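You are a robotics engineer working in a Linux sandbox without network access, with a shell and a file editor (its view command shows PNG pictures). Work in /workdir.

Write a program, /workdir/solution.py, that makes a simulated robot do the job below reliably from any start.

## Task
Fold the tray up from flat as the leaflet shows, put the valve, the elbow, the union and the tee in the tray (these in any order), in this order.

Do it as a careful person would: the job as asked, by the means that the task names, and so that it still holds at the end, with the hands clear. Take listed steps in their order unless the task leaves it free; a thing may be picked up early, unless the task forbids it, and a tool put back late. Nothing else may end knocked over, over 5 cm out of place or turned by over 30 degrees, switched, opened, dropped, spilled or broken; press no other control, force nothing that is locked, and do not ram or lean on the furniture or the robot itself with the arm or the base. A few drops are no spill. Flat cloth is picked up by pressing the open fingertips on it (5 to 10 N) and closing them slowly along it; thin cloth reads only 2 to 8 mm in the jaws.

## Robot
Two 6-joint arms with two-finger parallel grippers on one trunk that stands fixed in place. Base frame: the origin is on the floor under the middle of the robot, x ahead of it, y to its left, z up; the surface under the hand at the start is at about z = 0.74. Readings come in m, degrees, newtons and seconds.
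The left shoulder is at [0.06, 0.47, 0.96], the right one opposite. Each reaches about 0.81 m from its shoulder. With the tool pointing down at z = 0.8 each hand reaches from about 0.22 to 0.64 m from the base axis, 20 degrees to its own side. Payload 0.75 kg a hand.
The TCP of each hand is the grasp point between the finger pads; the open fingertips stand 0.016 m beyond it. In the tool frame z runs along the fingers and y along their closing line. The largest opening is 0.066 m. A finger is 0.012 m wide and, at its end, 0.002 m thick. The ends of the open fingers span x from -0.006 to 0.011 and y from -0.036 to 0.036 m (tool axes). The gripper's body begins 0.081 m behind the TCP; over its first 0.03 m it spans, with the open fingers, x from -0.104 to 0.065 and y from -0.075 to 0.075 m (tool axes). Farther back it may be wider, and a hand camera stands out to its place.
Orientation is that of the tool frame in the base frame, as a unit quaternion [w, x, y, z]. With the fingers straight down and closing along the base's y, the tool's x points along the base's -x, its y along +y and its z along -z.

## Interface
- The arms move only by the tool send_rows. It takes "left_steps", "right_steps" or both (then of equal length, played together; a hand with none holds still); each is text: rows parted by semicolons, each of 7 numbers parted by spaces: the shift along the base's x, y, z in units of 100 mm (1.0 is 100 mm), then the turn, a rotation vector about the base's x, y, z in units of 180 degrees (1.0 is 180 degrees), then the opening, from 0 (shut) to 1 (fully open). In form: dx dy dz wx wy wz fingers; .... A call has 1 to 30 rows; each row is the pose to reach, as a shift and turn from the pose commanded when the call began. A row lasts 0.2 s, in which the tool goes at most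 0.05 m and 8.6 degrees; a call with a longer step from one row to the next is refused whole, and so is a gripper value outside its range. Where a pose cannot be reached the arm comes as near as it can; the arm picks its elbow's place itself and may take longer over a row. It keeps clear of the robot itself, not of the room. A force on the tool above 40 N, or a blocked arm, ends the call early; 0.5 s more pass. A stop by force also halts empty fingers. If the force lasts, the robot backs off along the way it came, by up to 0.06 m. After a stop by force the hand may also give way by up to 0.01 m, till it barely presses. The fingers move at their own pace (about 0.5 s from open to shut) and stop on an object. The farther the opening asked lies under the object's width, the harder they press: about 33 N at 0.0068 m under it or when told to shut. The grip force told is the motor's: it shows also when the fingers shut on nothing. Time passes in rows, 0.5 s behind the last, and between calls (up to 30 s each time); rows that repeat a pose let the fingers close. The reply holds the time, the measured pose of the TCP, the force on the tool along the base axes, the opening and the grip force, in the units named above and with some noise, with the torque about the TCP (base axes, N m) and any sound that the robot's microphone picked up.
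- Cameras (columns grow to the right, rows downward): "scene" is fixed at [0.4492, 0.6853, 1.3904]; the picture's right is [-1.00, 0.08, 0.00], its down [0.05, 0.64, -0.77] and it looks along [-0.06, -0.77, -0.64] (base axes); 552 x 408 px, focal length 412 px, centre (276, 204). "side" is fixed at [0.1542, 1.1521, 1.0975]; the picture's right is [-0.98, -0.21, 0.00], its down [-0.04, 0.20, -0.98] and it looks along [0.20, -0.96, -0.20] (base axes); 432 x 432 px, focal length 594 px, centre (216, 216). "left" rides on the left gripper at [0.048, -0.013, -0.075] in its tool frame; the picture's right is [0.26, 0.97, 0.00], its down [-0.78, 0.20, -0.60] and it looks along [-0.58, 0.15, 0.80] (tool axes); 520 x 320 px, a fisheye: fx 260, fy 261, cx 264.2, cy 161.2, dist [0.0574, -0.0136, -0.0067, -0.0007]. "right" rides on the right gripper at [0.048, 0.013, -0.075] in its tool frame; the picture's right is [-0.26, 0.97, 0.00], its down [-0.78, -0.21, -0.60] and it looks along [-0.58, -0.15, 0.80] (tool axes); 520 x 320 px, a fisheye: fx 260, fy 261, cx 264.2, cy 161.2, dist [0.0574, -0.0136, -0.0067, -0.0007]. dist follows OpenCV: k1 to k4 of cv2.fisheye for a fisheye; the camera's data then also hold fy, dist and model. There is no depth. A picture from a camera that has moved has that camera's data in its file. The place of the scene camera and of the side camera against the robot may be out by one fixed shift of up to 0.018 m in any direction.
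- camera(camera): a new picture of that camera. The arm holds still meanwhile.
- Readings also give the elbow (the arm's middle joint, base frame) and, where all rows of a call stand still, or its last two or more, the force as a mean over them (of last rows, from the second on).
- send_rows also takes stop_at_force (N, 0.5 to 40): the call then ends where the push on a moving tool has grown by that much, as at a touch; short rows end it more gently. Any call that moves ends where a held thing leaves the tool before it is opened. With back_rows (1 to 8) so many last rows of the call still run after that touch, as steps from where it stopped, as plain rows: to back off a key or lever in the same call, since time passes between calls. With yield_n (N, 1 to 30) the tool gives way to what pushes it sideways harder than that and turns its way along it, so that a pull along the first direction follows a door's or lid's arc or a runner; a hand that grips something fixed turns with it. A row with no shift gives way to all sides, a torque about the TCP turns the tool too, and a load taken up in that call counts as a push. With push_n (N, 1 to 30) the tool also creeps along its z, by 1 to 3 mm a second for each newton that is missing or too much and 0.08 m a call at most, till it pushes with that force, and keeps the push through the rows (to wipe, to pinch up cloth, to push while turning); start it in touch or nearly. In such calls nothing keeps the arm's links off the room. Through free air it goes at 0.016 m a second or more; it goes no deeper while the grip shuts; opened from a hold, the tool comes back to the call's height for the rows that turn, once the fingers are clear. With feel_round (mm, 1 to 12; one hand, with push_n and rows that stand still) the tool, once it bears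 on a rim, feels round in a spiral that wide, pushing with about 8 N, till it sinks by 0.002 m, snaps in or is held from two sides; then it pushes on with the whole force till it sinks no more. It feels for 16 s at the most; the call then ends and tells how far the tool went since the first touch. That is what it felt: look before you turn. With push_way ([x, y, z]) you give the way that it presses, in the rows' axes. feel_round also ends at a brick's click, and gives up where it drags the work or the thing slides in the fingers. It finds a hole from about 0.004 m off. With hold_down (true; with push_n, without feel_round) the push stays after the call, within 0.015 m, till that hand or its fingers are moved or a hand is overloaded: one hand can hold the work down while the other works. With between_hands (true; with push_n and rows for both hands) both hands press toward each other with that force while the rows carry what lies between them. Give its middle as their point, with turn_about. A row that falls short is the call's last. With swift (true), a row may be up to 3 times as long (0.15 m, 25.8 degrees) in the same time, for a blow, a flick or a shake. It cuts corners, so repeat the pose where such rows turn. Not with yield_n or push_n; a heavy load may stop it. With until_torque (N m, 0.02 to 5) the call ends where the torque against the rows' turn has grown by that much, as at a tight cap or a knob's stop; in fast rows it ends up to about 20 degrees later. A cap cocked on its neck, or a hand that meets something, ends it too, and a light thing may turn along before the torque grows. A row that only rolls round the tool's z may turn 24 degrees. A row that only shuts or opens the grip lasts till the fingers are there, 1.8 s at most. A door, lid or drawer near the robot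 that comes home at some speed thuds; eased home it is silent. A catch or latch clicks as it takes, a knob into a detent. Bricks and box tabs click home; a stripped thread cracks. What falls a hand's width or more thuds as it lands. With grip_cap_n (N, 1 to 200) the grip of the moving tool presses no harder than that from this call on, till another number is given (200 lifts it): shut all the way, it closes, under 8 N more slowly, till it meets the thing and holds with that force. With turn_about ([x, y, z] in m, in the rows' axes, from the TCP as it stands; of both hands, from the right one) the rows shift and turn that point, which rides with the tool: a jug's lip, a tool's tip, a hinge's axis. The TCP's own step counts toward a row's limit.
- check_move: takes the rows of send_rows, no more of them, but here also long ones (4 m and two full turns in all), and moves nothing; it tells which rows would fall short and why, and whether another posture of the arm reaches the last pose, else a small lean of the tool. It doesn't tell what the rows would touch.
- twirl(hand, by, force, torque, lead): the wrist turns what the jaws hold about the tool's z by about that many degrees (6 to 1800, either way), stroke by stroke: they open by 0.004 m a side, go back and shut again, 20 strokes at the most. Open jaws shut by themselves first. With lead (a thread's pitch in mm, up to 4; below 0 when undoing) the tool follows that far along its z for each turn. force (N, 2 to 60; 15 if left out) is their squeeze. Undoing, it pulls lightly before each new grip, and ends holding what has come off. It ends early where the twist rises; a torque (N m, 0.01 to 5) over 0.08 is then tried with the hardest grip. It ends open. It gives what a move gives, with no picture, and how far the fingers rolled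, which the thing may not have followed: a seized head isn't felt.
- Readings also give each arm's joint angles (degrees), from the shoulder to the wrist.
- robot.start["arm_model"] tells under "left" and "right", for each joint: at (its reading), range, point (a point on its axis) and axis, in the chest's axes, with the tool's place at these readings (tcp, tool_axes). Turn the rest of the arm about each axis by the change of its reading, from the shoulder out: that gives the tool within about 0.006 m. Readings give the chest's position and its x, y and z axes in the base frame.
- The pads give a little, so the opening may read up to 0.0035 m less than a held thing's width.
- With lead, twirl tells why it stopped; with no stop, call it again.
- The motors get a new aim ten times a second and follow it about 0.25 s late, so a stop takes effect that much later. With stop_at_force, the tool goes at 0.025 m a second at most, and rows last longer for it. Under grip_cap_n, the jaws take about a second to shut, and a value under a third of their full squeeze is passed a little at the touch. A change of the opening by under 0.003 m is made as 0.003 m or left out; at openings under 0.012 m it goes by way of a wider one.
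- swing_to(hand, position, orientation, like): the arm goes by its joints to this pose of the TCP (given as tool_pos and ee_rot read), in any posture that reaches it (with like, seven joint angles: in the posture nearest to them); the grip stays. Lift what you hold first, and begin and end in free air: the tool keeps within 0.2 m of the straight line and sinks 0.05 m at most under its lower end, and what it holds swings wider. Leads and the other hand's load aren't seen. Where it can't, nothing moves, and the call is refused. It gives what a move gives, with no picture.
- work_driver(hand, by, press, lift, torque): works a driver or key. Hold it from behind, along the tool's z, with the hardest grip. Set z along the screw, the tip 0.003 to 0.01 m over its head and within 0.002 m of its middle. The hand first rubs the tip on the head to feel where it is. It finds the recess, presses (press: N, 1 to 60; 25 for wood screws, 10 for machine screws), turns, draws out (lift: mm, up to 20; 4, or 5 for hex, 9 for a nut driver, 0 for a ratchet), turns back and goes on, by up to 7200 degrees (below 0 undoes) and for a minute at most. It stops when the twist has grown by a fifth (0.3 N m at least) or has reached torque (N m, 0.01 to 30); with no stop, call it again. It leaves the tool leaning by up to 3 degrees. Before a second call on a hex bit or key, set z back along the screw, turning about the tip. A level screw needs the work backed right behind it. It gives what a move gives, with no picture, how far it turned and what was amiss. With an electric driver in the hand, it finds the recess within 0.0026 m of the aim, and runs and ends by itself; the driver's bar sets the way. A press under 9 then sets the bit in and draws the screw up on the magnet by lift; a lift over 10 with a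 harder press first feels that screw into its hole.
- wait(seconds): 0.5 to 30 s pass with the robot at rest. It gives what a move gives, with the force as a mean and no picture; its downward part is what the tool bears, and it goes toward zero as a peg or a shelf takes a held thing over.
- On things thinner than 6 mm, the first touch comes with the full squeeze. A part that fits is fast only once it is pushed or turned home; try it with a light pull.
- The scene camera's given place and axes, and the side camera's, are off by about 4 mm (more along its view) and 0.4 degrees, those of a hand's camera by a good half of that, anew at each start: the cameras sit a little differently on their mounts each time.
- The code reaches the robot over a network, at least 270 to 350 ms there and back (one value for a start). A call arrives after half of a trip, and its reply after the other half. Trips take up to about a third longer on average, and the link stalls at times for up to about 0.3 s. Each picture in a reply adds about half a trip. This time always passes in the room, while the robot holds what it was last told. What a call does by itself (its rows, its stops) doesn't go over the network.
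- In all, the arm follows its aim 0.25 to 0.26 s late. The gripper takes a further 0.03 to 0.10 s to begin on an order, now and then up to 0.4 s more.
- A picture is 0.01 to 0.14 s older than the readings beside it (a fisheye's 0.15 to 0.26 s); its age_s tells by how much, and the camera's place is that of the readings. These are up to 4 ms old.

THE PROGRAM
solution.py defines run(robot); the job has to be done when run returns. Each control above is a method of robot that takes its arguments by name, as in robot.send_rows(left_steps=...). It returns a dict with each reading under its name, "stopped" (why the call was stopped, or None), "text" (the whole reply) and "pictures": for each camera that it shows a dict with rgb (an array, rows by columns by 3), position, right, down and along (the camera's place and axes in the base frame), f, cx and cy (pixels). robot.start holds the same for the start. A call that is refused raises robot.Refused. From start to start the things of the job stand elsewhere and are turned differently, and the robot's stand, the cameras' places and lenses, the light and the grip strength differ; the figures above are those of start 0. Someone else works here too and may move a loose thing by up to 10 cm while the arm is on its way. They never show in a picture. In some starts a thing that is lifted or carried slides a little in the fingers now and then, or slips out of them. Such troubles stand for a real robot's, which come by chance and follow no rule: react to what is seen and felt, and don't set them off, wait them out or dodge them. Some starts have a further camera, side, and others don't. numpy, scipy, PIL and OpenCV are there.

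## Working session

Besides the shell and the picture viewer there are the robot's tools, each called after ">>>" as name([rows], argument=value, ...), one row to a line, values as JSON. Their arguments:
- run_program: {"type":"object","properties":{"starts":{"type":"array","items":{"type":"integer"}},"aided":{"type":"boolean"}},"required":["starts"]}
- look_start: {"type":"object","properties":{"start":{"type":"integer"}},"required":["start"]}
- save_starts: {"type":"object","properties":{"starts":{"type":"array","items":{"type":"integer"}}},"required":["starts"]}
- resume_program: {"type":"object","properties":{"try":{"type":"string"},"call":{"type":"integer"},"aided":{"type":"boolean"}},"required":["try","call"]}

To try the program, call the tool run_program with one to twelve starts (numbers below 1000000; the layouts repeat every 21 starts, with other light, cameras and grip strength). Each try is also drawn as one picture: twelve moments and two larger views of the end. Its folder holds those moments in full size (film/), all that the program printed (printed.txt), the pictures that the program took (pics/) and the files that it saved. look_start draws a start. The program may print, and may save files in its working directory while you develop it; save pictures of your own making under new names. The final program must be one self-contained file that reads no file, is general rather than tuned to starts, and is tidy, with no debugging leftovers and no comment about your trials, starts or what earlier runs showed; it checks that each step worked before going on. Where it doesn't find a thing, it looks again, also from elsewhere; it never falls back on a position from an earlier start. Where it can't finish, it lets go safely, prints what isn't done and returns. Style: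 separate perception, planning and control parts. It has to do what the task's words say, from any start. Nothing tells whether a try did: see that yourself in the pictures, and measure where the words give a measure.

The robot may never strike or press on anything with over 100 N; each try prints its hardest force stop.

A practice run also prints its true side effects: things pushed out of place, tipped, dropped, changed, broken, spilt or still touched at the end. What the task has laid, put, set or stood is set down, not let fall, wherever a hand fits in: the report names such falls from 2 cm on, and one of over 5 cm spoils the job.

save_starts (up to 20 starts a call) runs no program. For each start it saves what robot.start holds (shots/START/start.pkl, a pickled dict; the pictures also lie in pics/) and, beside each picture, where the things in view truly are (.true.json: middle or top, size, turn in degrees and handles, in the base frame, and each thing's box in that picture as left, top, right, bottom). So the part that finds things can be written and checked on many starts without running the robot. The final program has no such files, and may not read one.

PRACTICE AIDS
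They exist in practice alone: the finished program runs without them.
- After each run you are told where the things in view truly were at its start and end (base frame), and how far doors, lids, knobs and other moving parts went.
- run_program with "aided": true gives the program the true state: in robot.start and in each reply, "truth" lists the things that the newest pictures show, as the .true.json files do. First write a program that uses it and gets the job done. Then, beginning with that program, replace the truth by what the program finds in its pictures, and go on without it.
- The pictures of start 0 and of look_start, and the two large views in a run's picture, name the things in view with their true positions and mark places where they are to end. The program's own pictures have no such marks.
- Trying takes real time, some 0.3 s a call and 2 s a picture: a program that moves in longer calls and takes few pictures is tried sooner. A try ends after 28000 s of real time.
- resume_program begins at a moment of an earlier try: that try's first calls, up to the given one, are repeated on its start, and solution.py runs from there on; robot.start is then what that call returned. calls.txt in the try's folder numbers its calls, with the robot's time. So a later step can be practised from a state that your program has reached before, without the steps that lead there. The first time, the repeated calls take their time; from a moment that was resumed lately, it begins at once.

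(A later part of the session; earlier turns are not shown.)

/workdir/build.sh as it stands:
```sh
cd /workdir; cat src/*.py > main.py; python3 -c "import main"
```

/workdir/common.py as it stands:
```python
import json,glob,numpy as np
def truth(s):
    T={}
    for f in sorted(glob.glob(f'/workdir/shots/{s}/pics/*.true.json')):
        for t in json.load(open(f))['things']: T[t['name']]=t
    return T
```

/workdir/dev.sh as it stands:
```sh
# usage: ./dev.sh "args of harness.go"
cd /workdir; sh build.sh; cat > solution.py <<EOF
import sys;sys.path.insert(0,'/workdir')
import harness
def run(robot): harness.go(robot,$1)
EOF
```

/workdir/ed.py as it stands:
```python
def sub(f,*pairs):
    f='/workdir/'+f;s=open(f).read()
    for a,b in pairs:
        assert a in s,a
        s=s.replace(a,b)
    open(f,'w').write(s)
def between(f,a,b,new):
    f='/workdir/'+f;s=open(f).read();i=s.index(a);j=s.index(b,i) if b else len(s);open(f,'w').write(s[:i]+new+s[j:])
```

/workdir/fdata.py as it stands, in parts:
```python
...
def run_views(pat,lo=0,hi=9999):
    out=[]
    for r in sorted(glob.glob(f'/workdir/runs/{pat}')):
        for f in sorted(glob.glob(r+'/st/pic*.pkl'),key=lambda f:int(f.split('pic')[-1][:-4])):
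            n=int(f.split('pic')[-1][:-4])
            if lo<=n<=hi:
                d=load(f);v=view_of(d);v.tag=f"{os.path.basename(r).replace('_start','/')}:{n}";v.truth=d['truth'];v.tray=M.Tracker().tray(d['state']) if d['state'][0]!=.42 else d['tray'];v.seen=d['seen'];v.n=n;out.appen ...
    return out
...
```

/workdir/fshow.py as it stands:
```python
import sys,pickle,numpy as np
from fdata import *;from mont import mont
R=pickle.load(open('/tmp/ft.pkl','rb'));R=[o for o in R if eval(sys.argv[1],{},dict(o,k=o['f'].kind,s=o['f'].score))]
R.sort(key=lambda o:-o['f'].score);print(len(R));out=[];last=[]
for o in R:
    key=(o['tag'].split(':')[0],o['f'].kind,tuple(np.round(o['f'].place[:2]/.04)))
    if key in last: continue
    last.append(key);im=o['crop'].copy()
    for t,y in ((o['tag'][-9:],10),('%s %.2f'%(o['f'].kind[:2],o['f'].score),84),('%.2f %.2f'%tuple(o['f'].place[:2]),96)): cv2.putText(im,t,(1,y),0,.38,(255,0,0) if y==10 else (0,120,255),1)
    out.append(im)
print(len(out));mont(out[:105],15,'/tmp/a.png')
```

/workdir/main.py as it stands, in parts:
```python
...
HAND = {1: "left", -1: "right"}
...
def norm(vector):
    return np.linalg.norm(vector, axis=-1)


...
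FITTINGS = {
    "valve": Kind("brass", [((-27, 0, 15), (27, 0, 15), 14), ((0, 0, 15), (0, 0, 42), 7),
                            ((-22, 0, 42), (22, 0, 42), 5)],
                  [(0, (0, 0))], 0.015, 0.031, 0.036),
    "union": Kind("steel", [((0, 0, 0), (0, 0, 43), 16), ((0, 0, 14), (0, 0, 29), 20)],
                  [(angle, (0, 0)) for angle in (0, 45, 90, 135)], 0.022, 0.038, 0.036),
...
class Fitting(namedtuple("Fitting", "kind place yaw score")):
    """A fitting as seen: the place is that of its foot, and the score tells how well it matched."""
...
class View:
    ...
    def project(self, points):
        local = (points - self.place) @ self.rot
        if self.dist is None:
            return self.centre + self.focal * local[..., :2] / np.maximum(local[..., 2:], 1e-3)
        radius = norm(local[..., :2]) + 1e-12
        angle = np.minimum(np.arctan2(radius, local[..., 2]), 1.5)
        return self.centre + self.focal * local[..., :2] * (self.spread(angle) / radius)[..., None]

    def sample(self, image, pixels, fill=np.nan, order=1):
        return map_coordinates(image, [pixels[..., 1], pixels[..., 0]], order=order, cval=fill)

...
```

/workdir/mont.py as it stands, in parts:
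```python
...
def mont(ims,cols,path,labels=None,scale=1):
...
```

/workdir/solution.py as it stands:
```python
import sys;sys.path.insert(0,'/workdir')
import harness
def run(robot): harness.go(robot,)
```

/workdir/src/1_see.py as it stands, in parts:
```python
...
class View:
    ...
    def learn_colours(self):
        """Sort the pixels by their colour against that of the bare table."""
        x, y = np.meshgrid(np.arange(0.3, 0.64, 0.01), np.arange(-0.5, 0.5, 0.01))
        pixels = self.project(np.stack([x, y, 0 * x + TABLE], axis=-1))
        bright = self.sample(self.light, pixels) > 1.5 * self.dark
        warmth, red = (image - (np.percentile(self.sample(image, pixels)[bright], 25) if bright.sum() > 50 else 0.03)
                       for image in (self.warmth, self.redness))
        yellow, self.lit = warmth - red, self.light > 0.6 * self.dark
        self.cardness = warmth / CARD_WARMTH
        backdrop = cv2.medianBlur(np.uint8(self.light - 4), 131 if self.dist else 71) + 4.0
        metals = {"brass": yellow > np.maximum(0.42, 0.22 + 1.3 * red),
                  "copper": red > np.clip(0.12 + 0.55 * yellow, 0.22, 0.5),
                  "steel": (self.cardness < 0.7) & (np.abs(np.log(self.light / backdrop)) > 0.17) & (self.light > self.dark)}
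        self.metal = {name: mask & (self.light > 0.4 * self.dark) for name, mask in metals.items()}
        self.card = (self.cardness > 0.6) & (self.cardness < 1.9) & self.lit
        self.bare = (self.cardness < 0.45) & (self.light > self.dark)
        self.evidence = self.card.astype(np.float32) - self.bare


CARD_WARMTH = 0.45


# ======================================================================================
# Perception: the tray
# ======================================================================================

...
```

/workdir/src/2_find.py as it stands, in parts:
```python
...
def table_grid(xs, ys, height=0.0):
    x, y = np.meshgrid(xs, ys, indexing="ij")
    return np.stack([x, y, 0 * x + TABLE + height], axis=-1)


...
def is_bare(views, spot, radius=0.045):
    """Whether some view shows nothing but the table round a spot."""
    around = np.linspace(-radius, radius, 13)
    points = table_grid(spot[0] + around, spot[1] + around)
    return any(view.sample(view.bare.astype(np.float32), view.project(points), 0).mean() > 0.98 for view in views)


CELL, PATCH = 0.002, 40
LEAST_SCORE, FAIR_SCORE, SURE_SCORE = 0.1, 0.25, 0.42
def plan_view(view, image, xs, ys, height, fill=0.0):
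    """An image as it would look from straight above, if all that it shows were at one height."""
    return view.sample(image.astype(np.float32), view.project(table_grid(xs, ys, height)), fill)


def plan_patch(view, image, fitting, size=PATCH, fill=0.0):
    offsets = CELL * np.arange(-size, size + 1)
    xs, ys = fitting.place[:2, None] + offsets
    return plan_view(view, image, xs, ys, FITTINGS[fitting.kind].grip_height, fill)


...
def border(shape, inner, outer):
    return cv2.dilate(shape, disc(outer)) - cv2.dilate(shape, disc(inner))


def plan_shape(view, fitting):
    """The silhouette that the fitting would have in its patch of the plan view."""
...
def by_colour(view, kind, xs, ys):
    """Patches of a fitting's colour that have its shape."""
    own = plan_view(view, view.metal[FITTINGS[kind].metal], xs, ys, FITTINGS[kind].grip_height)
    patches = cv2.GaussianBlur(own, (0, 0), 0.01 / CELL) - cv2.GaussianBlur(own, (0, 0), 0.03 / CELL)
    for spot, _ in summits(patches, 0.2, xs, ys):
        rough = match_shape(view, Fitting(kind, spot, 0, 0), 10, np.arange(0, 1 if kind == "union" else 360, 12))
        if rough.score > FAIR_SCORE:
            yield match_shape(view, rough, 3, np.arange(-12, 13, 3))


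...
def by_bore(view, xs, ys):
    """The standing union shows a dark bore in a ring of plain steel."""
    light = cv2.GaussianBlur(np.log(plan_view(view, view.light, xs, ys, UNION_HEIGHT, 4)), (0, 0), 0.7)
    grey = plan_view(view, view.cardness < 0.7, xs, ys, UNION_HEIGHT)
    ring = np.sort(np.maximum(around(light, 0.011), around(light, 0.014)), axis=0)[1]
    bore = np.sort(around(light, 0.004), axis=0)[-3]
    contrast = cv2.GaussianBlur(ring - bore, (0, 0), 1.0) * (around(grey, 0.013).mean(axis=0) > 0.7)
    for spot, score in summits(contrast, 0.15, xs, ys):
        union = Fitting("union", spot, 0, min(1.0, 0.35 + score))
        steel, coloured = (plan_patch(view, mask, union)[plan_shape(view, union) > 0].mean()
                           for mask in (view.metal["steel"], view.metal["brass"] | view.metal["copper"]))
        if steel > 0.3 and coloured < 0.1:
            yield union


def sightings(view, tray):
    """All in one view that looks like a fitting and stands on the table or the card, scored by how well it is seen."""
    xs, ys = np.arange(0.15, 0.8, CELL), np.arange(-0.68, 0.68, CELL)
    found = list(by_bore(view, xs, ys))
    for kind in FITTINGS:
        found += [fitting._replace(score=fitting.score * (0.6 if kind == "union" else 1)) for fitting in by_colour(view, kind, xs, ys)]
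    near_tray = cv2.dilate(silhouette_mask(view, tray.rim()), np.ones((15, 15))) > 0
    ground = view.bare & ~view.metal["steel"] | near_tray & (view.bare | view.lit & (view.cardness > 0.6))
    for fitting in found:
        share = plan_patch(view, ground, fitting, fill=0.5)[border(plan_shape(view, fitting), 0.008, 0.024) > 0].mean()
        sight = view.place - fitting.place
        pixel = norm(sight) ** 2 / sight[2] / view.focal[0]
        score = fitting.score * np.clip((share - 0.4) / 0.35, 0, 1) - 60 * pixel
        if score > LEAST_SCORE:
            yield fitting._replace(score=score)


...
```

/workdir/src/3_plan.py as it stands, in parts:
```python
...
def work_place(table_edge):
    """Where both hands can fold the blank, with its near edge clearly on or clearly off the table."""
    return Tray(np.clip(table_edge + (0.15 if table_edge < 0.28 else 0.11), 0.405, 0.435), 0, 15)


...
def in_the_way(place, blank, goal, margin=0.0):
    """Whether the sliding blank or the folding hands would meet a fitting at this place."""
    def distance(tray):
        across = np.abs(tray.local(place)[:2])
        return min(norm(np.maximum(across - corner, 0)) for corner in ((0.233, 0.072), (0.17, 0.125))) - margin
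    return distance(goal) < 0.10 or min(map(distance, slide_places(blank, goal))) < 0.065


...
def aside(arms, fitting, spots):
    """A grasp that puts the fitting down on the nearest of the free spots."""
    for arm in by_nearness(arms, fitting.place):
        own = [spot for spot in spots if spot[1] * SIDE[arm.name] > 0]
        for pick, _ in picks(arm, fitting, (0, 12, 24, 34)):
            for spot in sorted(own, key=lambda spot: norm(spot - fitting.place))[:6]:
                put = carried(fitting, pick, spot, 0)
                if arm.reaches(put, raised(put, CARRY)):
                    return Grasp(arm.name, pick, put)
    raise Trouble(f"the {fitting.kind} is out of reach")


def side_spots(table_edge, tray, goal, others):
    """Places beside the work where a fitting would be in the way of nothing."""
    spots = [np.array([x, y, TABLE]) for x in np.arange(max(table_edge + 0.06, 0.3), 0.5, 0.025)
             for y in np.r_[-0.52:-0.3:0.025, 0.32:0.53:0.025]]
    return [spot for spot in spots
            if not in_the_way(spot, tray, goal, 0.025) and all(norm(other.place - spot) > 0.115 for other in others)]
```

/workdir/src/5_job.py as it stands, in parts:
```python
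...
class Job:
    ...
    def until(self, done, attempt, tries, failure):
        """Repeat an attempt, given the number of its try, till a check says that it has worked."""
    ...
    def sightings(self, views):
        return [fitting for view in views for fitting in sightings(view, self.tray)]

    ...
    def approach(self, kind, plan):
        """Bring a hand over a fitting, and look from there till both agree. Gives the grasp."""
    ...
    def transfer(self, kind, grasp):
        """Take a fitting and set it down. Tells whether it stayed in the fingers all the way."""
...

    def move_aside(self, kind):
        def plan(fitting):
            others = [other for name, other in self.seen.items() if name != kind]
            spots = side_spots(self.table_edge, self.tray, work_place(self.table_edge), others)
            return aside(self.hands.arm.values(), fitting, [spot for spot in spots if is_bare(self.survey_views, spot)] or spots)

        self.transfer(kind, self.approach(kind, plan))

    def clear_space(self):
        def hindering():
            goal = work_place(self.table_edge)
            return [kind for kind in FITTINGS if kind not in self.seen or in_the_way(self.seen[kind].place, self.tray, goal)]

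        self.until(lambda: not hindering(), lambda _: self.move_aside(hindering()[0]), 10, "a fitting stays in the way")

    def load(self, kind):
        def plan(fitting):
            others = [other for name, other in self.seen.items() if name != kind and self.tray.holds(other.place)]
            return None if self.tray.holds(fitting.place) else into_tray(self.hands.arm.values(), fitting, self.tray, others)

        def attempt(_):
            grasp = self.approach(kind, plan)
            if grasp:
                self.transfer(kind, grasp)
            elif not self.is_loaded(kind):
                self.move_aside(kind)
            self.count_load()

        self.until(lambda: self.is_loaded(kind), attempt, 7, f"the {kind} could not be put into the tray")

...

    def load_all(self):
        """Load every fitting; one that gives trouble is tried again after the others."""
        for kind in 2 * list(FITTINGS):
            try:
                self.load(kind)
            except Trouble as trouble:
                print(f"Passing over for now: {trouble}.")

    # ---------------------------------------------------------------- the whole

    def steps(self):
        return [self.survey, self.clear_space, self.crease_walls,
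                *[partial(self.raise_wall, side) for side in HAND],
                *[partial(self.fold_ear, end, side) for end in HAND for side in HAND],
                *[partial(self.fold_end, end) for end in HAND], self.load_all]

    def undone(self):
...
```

```bash
cd /workdir; python3 sum.py 055 | cut -c1-150;  python3 sum.py 055_start62 15 45 | sed 's/(417.* R [-0-9? ]*//'
```

```text
#### /workdir/runs/055_start44
[6]    (385 141 -13.9) W 0 0 E 0 0 0 0 L 0 0 0 R 0 0 0 
[14] FIND union 0.91 3/0; tee 0.84 3/-1; valve 0.64 2/1; elbow 0.57 5/-2;
table edge 0.2240000000000001
[17] FIND valve 0.77 3/1;
[36] FIND union 0.80 5/0;
[56] FIND elbow 0.90 4/-2;
[75] FIND tee 0.95 2/-1;
[99]    (401 14 9.0) W 0 0 E 0 0 0 0 L 0 0 0 R 0 0 -0 
[107]    (407 5 13.0) W 0 0 E 0 0 0 0 L 0 0 0 R 0 0 -0 
[120] crease_wall(1,)   (415 2 16.0) W 18 1 E 0 0 0 0 L 1 0 0 R 1 0 -0 
[133] crease_wall(-1,)   (414 4 15.0) W 24 19 E 0 0 0 0 L 0 0 0 R 0 0 -0 
[154] raise_wall(1,159)   (413 4 16.0) W 93 19 E -38 0 -38 0 L 0 0 0 R 0 0 -0 
[174] raise_wall(-1,159)   (413 4 16.0) W 93 94 E -38 -41 -38 -41 L 0 0 0 R 0 0 -0 
[185] fold_ear(1,1)   (414 4 16.0) W 85 94 E 80 -41 -38 -41 L 0 0 0 R 0 0 -0 
[197] fold_ear(1,-1)   (415 4 16.0) W 85 87 E 80 80 -38 -41 L 0 0 0 R 0 0 -0 
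[207] fold_ear(-1,1)   (416 5 16.0) W 85 87 E 80 80 78 -41 L 0 0 0 R 0 0 -0 
[218] fold_ear(-1,-1)   (417 4 16.0) W 85 85 E 80 80 78 83 L 0 0 0 R 0 0 -0 
[231] crease_flap(1,)   (418 4 16.0) W 85 85 E 80 80 78 83 L 0 19 2 R 0 0 -0 
[243] raise_flap(1,)   (418 5 16.0) W 84 84 E 82 82 78 83 L 50 20 2 R 0 0 -0 
   !! 257 heard: click, click
[262] roll_flap(1,)   (418 6 16.0) W 88 88 E 90 90 78 82 L 90 80 99 R 0 0 -0 
[276] crease_flap(-1,)   (417 8 15.0) W 88 88 E 90 90 77 82 L 90 80 99 R 0 6 1 
[288] crease_flap(-1,)   (417 9 15.0) W 88 88 E 90 90 78 82 L 90 80 99 R 5 7 2 
[301] raise_flap(-1,)   (416 8 15.0) W 88 88 E 90 90 85 86 L 90 80 99 R 49 9 4 
   !! 316 heard: click, click
[321] roll_flap(-1,)   (416 7 15.0) W 88 88 E 90 90 90 90 L 90 80 99 R 90 81 98 
[324] FIND valve 0.81 6/3;
[343]    (416 7 15.0) W 89 89 E 90 90 90 90 L 90 80 99 R 90 81 98 
[343] FIND valve 0.82 4/0;
[347] FIND union 0.83 3/0;
[368]    (416 7 15.0) W 89 89 E 90 90 90 90 L 90 80 99 R 90 81 98 
[368] FIND union 0.90 3/0; valve 0.82 3/0;
[371] FIND elbow 0.88 1/1;
[391]    (416 7 15.0) W 89 89 E 90 90 90 90 L 90 80 99 R 90 81 98 
[391] FIND union 0.90 5/0; valve 0.80 3/0; elbow 0.66 5/-1;
[394] FIND tee 0.92 1/1;
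[413]    (416 7 15.0) W 89 89 E 90 90 90 90 L 90 80 99 R 90 81 98 
[413] FIND union 0.90 3/0; valve 0.82 3/0; elbow 0.41 4/8; tee 0.25 5/-2;
UNDONE 0

#### /workdir/runs/055_start62
[6]    (417 -125 -28.1) W 0 0 E 0 0 0 0 L 0 0 0 R 0 0 0 
[14] FIND union 0.91 6/0; tee 0.84 3/2; elbow 0.84 5/-2; valve 0.71 7/-2;
table edge 0.2280000000000001
[17] FIND union 0.60 6/0;
Setback: the tee is out of reach.
[41]    (417 -125 -28.1) W 0 0 E 0 0 0 0 L 0 0 0 R 0 0 0 
[41]    (417 -125 -28.1) W 0 0 E 0 0 0 0 L 0 0 0 R 0 0 0 
Setback: the tee is out of reach.
[50]    (417 -125 -28.1) W 0 0 E 0 0 0 0 L 0 0 0 R 0 0 0 
[50]    (417 -125 -28.1) W 0 0 E 0 0 0 0 L 0 0 0 R 0 0 0 
Setback: the tee is out of reach.
[59]    (417 -125 -28.1) W 0 0 E 0 0 0 0 L 0 0 0 R 0 0 0 
[59]    (417 -125 -28.1) W 0 0 E 0 0 0 0 L 0 0 0 R 0 0 0 
Setback: the tee is out of reach.
[68]    (417 -125 -28.1) W 0 0 E 0 0 0 0 L 0 0 0 R 0 0 0 
[68]    (417 -125 -28.1) W 0 0 E 0 0 0 0 L 0 0 0 R 0 0 0 
Setback: the tee is out of reach.
[77]    (417 -125 -28.1) W 0 0 E 0 0 0 0 L 0 0 0 R 0 0 0 
[77]    (417 -125 -28.1) W 0 0 E 0 0 0 0 L 0 0 0 R 0 0 0 
Setback: the tee is out of reach.
[86]    (417 -125 -28.1) W 0 0 E 0 0 0 0 L 0 0 0 R 0 0 0 
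[86]    (417 -125 -28.1) W 0 0 E 0 0 0 0 L 0 0 0 R 0 0 0 
Setback: the tee is out of reach.
[95]    (417 -125 -28.1) W 0 0 E 0 0 0 0 L 0 0 0 R 0 0 0 
[95]    (417 -125 -28.1) W 0 0 E 0 0 0 0 L 0 0 0 R 0 0 0 
Setback: the tee is out of reach.
[104]    (417 -125 -28.1) W 0 0 E 0 0 0 0 L 0 0 0 R 0 0 0 
[104]    (417 -125 -28.1) W 0 0 E 0 0 0 0 L 0 0 0 R 0 0 0 
Setback: the tee is out of reach.
[113]    (417 -125 -28.1) W 0 0 E 0 0 0 0 L 0 0 0 R 0 0 0 
[113]    (417 -125 -28.1) W 0 0 E 0 0 0 0 L 0 0 0 R 0 0 0 
GIVEUP a fitting stays in the way

#### /workdir/runs/055_start62
[15] r e=[ 0  0 -1]/0.2 d2 ro=0
[16] l e=[-1 -1 -1]/0.2 d2 lo=66
[17] FIND union 0.60 (308 218) err 6/0;
[18] l e=[-1 -2 -1]/0.4 d2 lo=66
[19] l e=[-1 -2 -1]/0.5 d2 lo=66
[20] l e=[-1 -3 -2]/0.5 d2 lo=42
[21] l e=[-1 -1 -1]/0.5 d2 lo=42
[22] l e=[ 0 -1  0]/0.3 d2 lo=42
[23] l e=[ 1 -2 -3]/0.6 d2 lo=42
[24] l e=[ 2 -3 -2]/0.6 d2 lo=42
[25] l e=[ 1 -3 -2]/0.5 d2 lo=42
[26] l e=[ 1 -3 -2]/0.5 d2 lo=42
[27] l e=[ 1 -3 -2]/0.5 d2 lo=42
[28] l e=[ 1 -3 -2]/0.6 d2 lo=42
[29] l e=[ 1 -3 -2]/0.6 d2 lo=42
[30] l e=[ 1 -3  2]/0.4 d2 lo=42
[31] l e=[ 1 -3  1]/0.3 d2 lo=42
[32] l e=[ 0 -2  1]/0.2 d2 lo=54
[33] l e=[1 0 1]/0.3 d2 lo=54
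Setback: the tee is out of reach.
[36] l e=[0 0 0]/0.0 d2 lo=66
[37] l e=[0 0 1]/0.2 d2 r e=[0 0 0]/0.1 d2 lo=66 ro=0
[38] l e=[ 1 -1 -1]/0.5 d2 r e=[ 0 -1 -2]/0.2 d2 lo=66 ro=66
[41] FIT True 434 420 (419 -126 -28.1) W -0 -0 E 0 -0 0 0 L 0 0 0 R 0 0 0 
      true 
[41] FIT True 434 422 (419 -125 -28.2) W -0 -1 E 0 0 0 0 L -0 0 1 R 0 -0 -0 
      true 
Setback: the tee is out of reach.
[44] l e=[-1  1  0]/0.3 d2 lo=66
[45] r e=[0 0 0]/0.0 d2 ro=66
```

```bash
cd /workdir; python3 - <<'E'
from ed import *
s=open('src/3_plan.py').read();i=s.index('def side_spots')
s=s[:i]+'''def side_spots(fitting, others, tray, table_edge):
    """Places beside the work where a fitting would be in the way of nothing, the best first."""
    def room(spot):
        return min([0.115] + [norm(other.place - spot) for other in others])

    def cost(spot):
        tight = in_the_way(spot, tray, goal, 0.025) + (spot[0] > 0.49) + (abs(spot[1]) > 0.53)
        return norm(spot - fitting.place) + 0.25 * tight - 12 * room(spot)

    goal = work_place(table_edge)
    spots = table_grid(np.arange(max(table_edge + 0.06, 0.29), 0.54, 0.02), np.r_[-0.55:-0.3:0.02, 0.31:0.56:0.02]).reshape(-1, 3)
    return sorted((spot for spot in spots if room(spot) > 0.08 and not in_the_way(spot, tray, goal, 0.008)), key=cost)
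'''
open('src/3_plan.py','w').write(s)
sub('src/3_plan.py',("for spot in sorted(own, key=lambda spot: norm(spot - fitting.place))[:6]:","for spot in own[:3] + own[3:60:6]:"),("on the nearest of the free spots","on one of the best free spots"))
between('src/5_job.py','    def move_aside(','    def load(','''    def move_aside(self, kind):
        def plan(fitting):
            spots = side_spots(fitting, [other for other in self.seen.values() if other.kind != kind], self.tray, self.table_edge)
            return aside(self.hands.arm.values(), fitting, sorted(spots, key=lambda spot: not is_bare(self.survey_views, spot)))

        self.transfer(kind, self.approach(kind, plan))

    def clear_away(self, kind):
        def is_clear():
            return kind in self.seen and not in_the_way(self.seen[kind].place, self.tray, work_place(self.table_edge))

        self.until(is_clear, lambda _: self.move_aside(kind), 3, f"the {kind} stays in the way")

''')
between('src/5_job.py','    def load_all(','    # ---------------------------------------------------------------- the whole','''    def for_each_fitting(self, step):
        """Do a step with every fitting; one that gives trouble is tried again after the others."""
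        for kind in 2 * list(FITTINGS):
            try:
                step(kind)
            except Trouble as trouble:
                print(f"Passing over: {trouble}.")

''')
sub('src/5_job.py',("self.survey, self.clear_space,","self.survey, partial(self.for_each_fitting, self.clear_away),"),("for end in HAND], self.load_all]","for end in HAND], partial(self.for_each_fitting, self.load)]"),("attempt, 7, f","attempt, 5, f"))
sub('src/2_find.py',("    return any(view.sample(view.bare.astype(np.float32), view.project(points), 0).mean() > 0.98 for view in views)","    return any(view.sample(view.bare, view.project(points), 0, order=0).mean() > 0.98 for view in views)"))
E
sh build.sh; cat > fv.py <<'E'
import sys
from fdata import *;from mont import mont
V=[v for a in sys.argv[1:] for p,n in [a.split(':')] for v in run_views(p,int(n),int(n))];ims=[]
for v in V:
    m=np.uint8(np.dstack([v.metal['copper'],v.metal['brass'],v.metal['steel']]))*255
    ims+=[v.rgb,m];print(v.tag,[(f.kind,np.round(f.place[:2]*1e3).tolist(),round(float(f.score),2)) for f in M.sightings(v,v.tray)])
mont(ims,2,'/tmp/a.png')
E
python3 fv.py '055*44:412' '055*44:413'
```

```text
055/44:412 [('union', [372.0, 32.0], 0.9), ('valve', [440.0, 54.0], 0.83), ('elbow', [412.0, -46.0], 0.19), ('elbow', [462.0, -34.0], 0.38), ('tee', [402.0, -48.0], 0.25), ('tee', [460.0, -26.0], 0.19)]
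055/44:413 [('union', [370.0, 40.0], 0.86), ('valve', [440.0, 66.0], 0.66), ('elbow', [458.0, -24.0], 0.42), ('tee', [454.0, -14.0], 0.18)]
```

View /tmp/a.png

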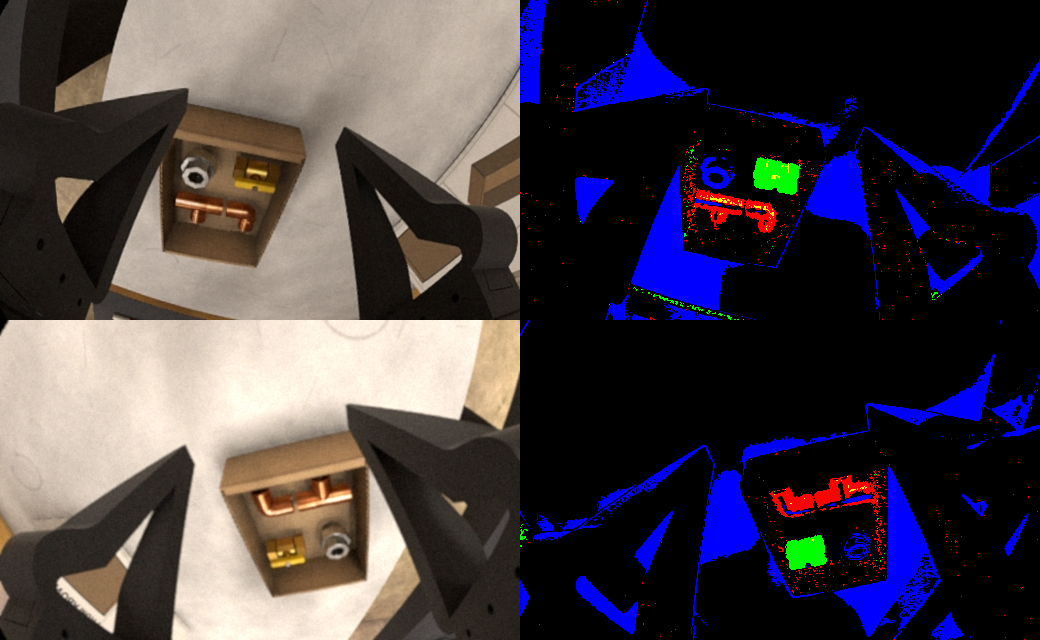

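```bash
cd /workdir; python3 - <<'E'
from ed import *
between('src/1_see.py','        yellow, self.lit = ','        self.card = (','''        self.cardness, self.lit = warmth / CARD_WARMTH, self.light > 0.6 * self.dark
''')
sub('src/1_see.py',("        self.evidence = self.card.astype(np.float32) - self.bare\n",'''        self.evidence = self.card.astype(np.float32) - self.bare
        red, yellow = (cv2.GaussianBlur(image, (0, 0), 0.7) for image in (red, warmth - red))
        filled = np.where(self.light > self.dark, self.light, 2.5 * self.dark)
        backdrop = cv2.medianBlur(np.uint8(filled - 4), 131 if self.dist else 71) + 4.0
        metals = {"brass": yellow > np.maximum(0.42, 0.22 + 1.3 * red),
                  "copper": red > np.clip(0.12 + 0.55 * yellow, 0.22, 0.5),
                  "steel": (self.cardness < 0.7) & (np.abs(np.log(self.light / backdrop)) > 0.17) & (self.light > self.dark)}
        self.metal = {name: mask & (self.light > 0.4 * self.dark) for name, mask in metals.items()}
'''))
sub('src/2_find.py',('ground = view.bare & ~view.metal["steel"] | near_tray & (view.bare | view.lit & (view.cardness > 0.6))','ground = view.bare | near_tray & view.lit & (view.cardness > 0.45)'),('if rough.score > FAIR_SCORE','if rough.score > 1.5 * LEAST_SCORE'))
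E
sh build.sh; python3 fv.py '055*44:412' '055*44:413'; OMP_NUM_THREADS=1 python3 ft.py '053*' '054*' '055*44';python3 fshow.py "not ok and s>0.15 and (near[0]>0.05 or k=='union' or near[1]=='union')"
```

```text
055/44:412 [('union', [372.0, 32.0], 0.9), ('valve', [440.0, 54.0], 0.83), ('union', [372.0, 28.0], 0.2), ('elbow', [412.0, -46.0], 0.13), ('elbow', [462.0, -34.0], 0.41), ('tee', [390.0, -46.0], 0.17), ('tee', [400.0, -50.0], 0.19), ('tee', [460.0, -26.0], 0.2)]
055/44:413 [('union', [370.0, 40.0], 0.86), ('valve', [440.0, 66.0], 0.66), ('elbow', [458.0, -24.0], 0.43), ('tee', [456.0, -16.0], 0.19)]
387 views, time 0.7950613615740794
valve 1 [ 0  0 12 16 10 16 36 49 31 14]
valve 0 [0 0 7 3 3 0 1 0 0 0]
  yaw err [120  22   4   0   0]
union 1 [  0   0  64  39  14   7   5  11  17 125]
union 0 [ 0  0 45 16  8  1  1  1  1  0]
  yaw err [165   0   0   0   0]
elbow 1 [ 0  0 38 28 33 14 23 19 26 22]
elbow 0 [ 0  0 36 41 26 20 39 20  1  0]
  yaw err [90 14  0  0  0]
tee 1 [ 0  0 45 25 33  9 13 12 26 31]
tee 0 [ 0  0 34 41 23  4  1  0  0  0]
  yaw err [88  3  0  0  0]
54
49
```

View /tmp/a.png

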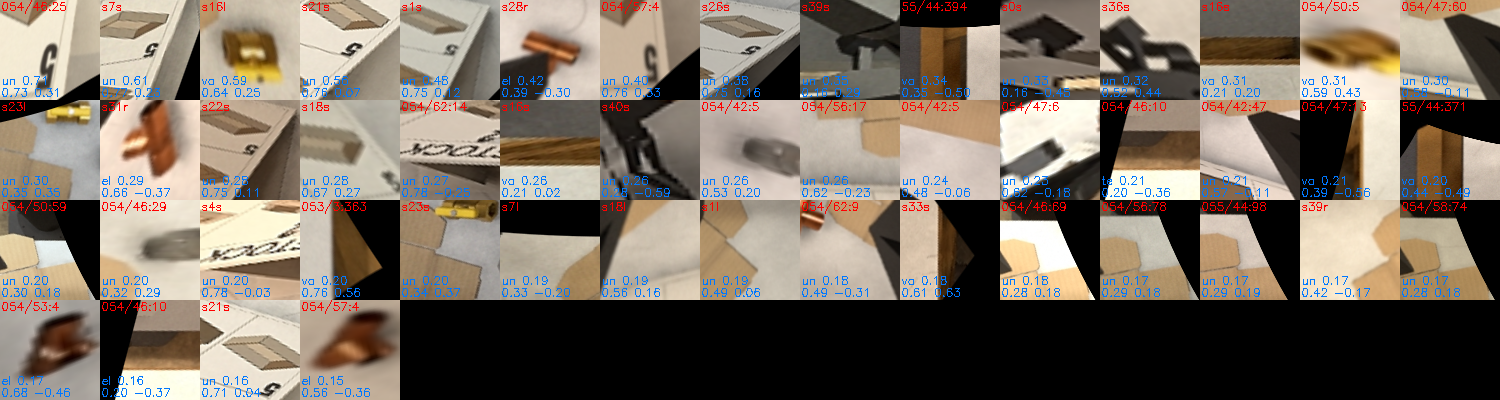

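```bash
cd /workdir; python3 - <<'E'
from ed import *
between('src/2_find.py','        union = Fitting("union", spot','def sightings(','''        union = Fitting("union", spot, 0, min(1.0, 0.35 + score))
        shape, level = plan_shape(view, union), np.log(plan_patch(view, view.light, union, fill=4))
        distinct = np.abs(level - np.median(level[border(shape, 0.006, 0.02) > 0]))[shape > 0] > 0.1
        if distinct.mean() > 0.55 and plan_patch(view, view.metal["brass"] | view.metal["copper"], union)[shape > 0].mean() < 0.1:
            yield union


''')
sub('src/2_find.py',("np.arange(0.15, 0.8, CELL)","np.arange(0.17, 0.74, CELL)"))
E
sh build.sh;  OMP_NUM_THREADS=1 python3 ft.py '053*' '054*' '055*44' | grep union
cat > /tmp/m5.py <<'E'
import sys;sys.path.insert(0,'/workdir')
from fdata import *;from mont import mont
ims=[];xs,ys=np.arange(.75,.15,-.005),np.arange(.72,-.72,-.005)
for s in (42,44,46,47,50,53,56,57,58,62):
    V=run_views(f'054*t{s}',8,14)
    rgb=np.zeros((len(xs),len(ys),3));best=np.full(rgb.shape[:2],9.)
    for v in V:
        d=M.norm(M.table_grid(xs,ys)-v.place);d[M.plan_view(v,v.light>v.dark*.8,xs,ys,0)<.9]=10
        im=np.dstack([M.plan_view(v,v.rgb[...,c],xs,ys,0) for c in range(3)]);rgb[d<best]=im[d<best];best=np.minimum(best,d)
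    rgb=np.uint8(rgb)
    for x in np.arange(.29,.54,.02):
        for y in np.r_[-.61:-.3:.02,.31:.62:.02]:
            if M.is_bare(V,(x,y)): rgb[int((.75-x)/.005),int((.72-y)/.005)]=(0,0,255)
    for y in(-.5,.5):rgb[:8,int((.72-y)/.005)]=(255,0,0)
    ims.append(rgb)
mont(ims,3,'/tmp/a.png',None,1.7)
E
python3 /tmp/m5.py
```

```text
union 1 [  0   0  65  38  12   6   5  11  17 126]
union 0 [ 0  0 46 10  5  2  1  0  0  0]
```

View /tmp/a.png

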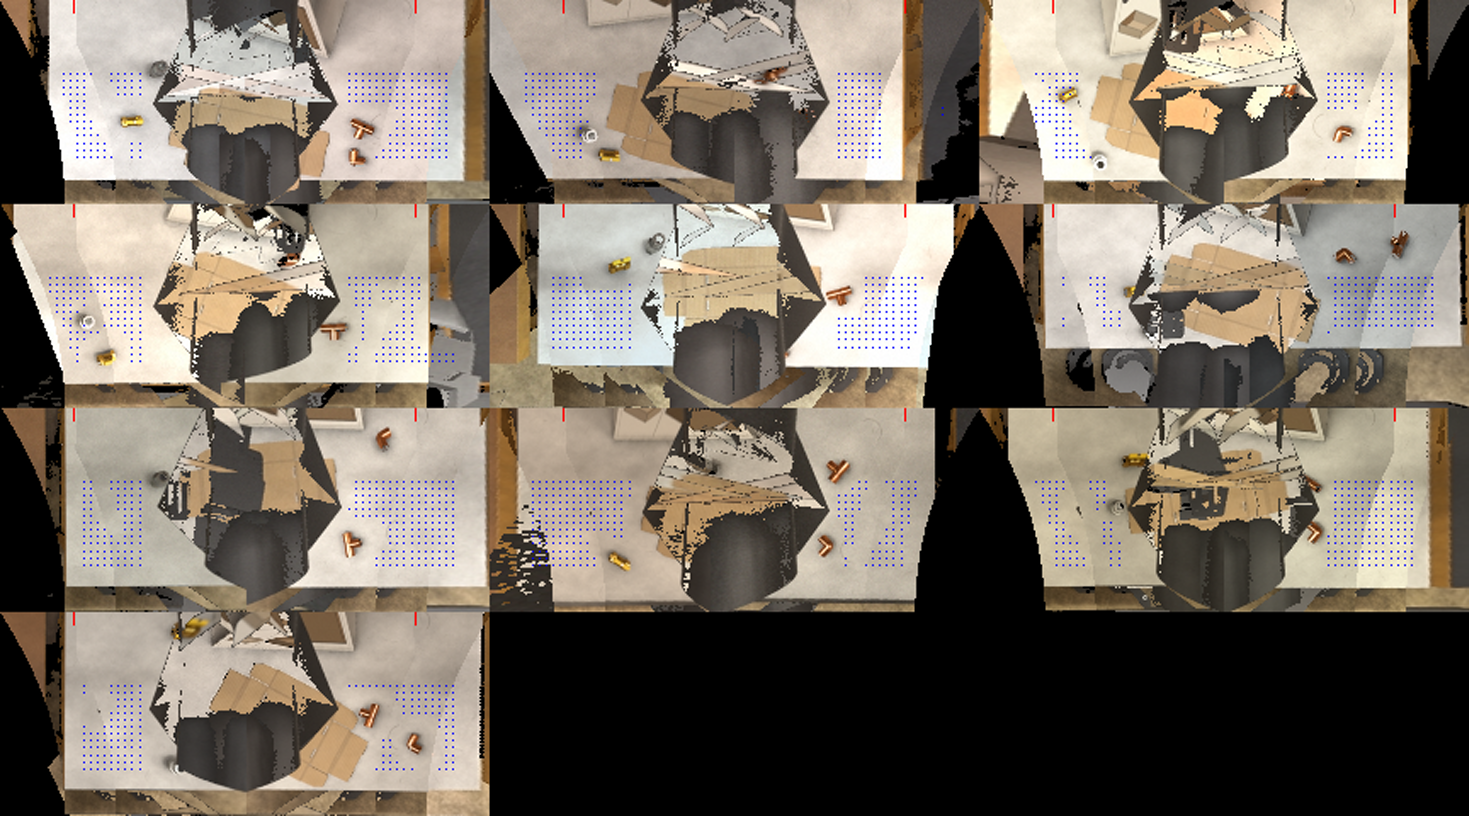

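```bash
cd /workdir; python3 - <<'E'
from ed import *
sub('src/5_job.py',("            return aside(self.hands.arm.values(), fitting, sorted(spots, key=lambda spot: not is_bare(self.survey_views, spot)))\n",
"""            bare = [spot for spot in spots if is_bare(self.survey_views, spot)]
            return aside(self.hands.arm.values(), fitting, bare + [spot for spot in spots if abs(spot[1]) < 0.42])
"""))
E
sh dev.sh ""
```

```text
(no output)
```

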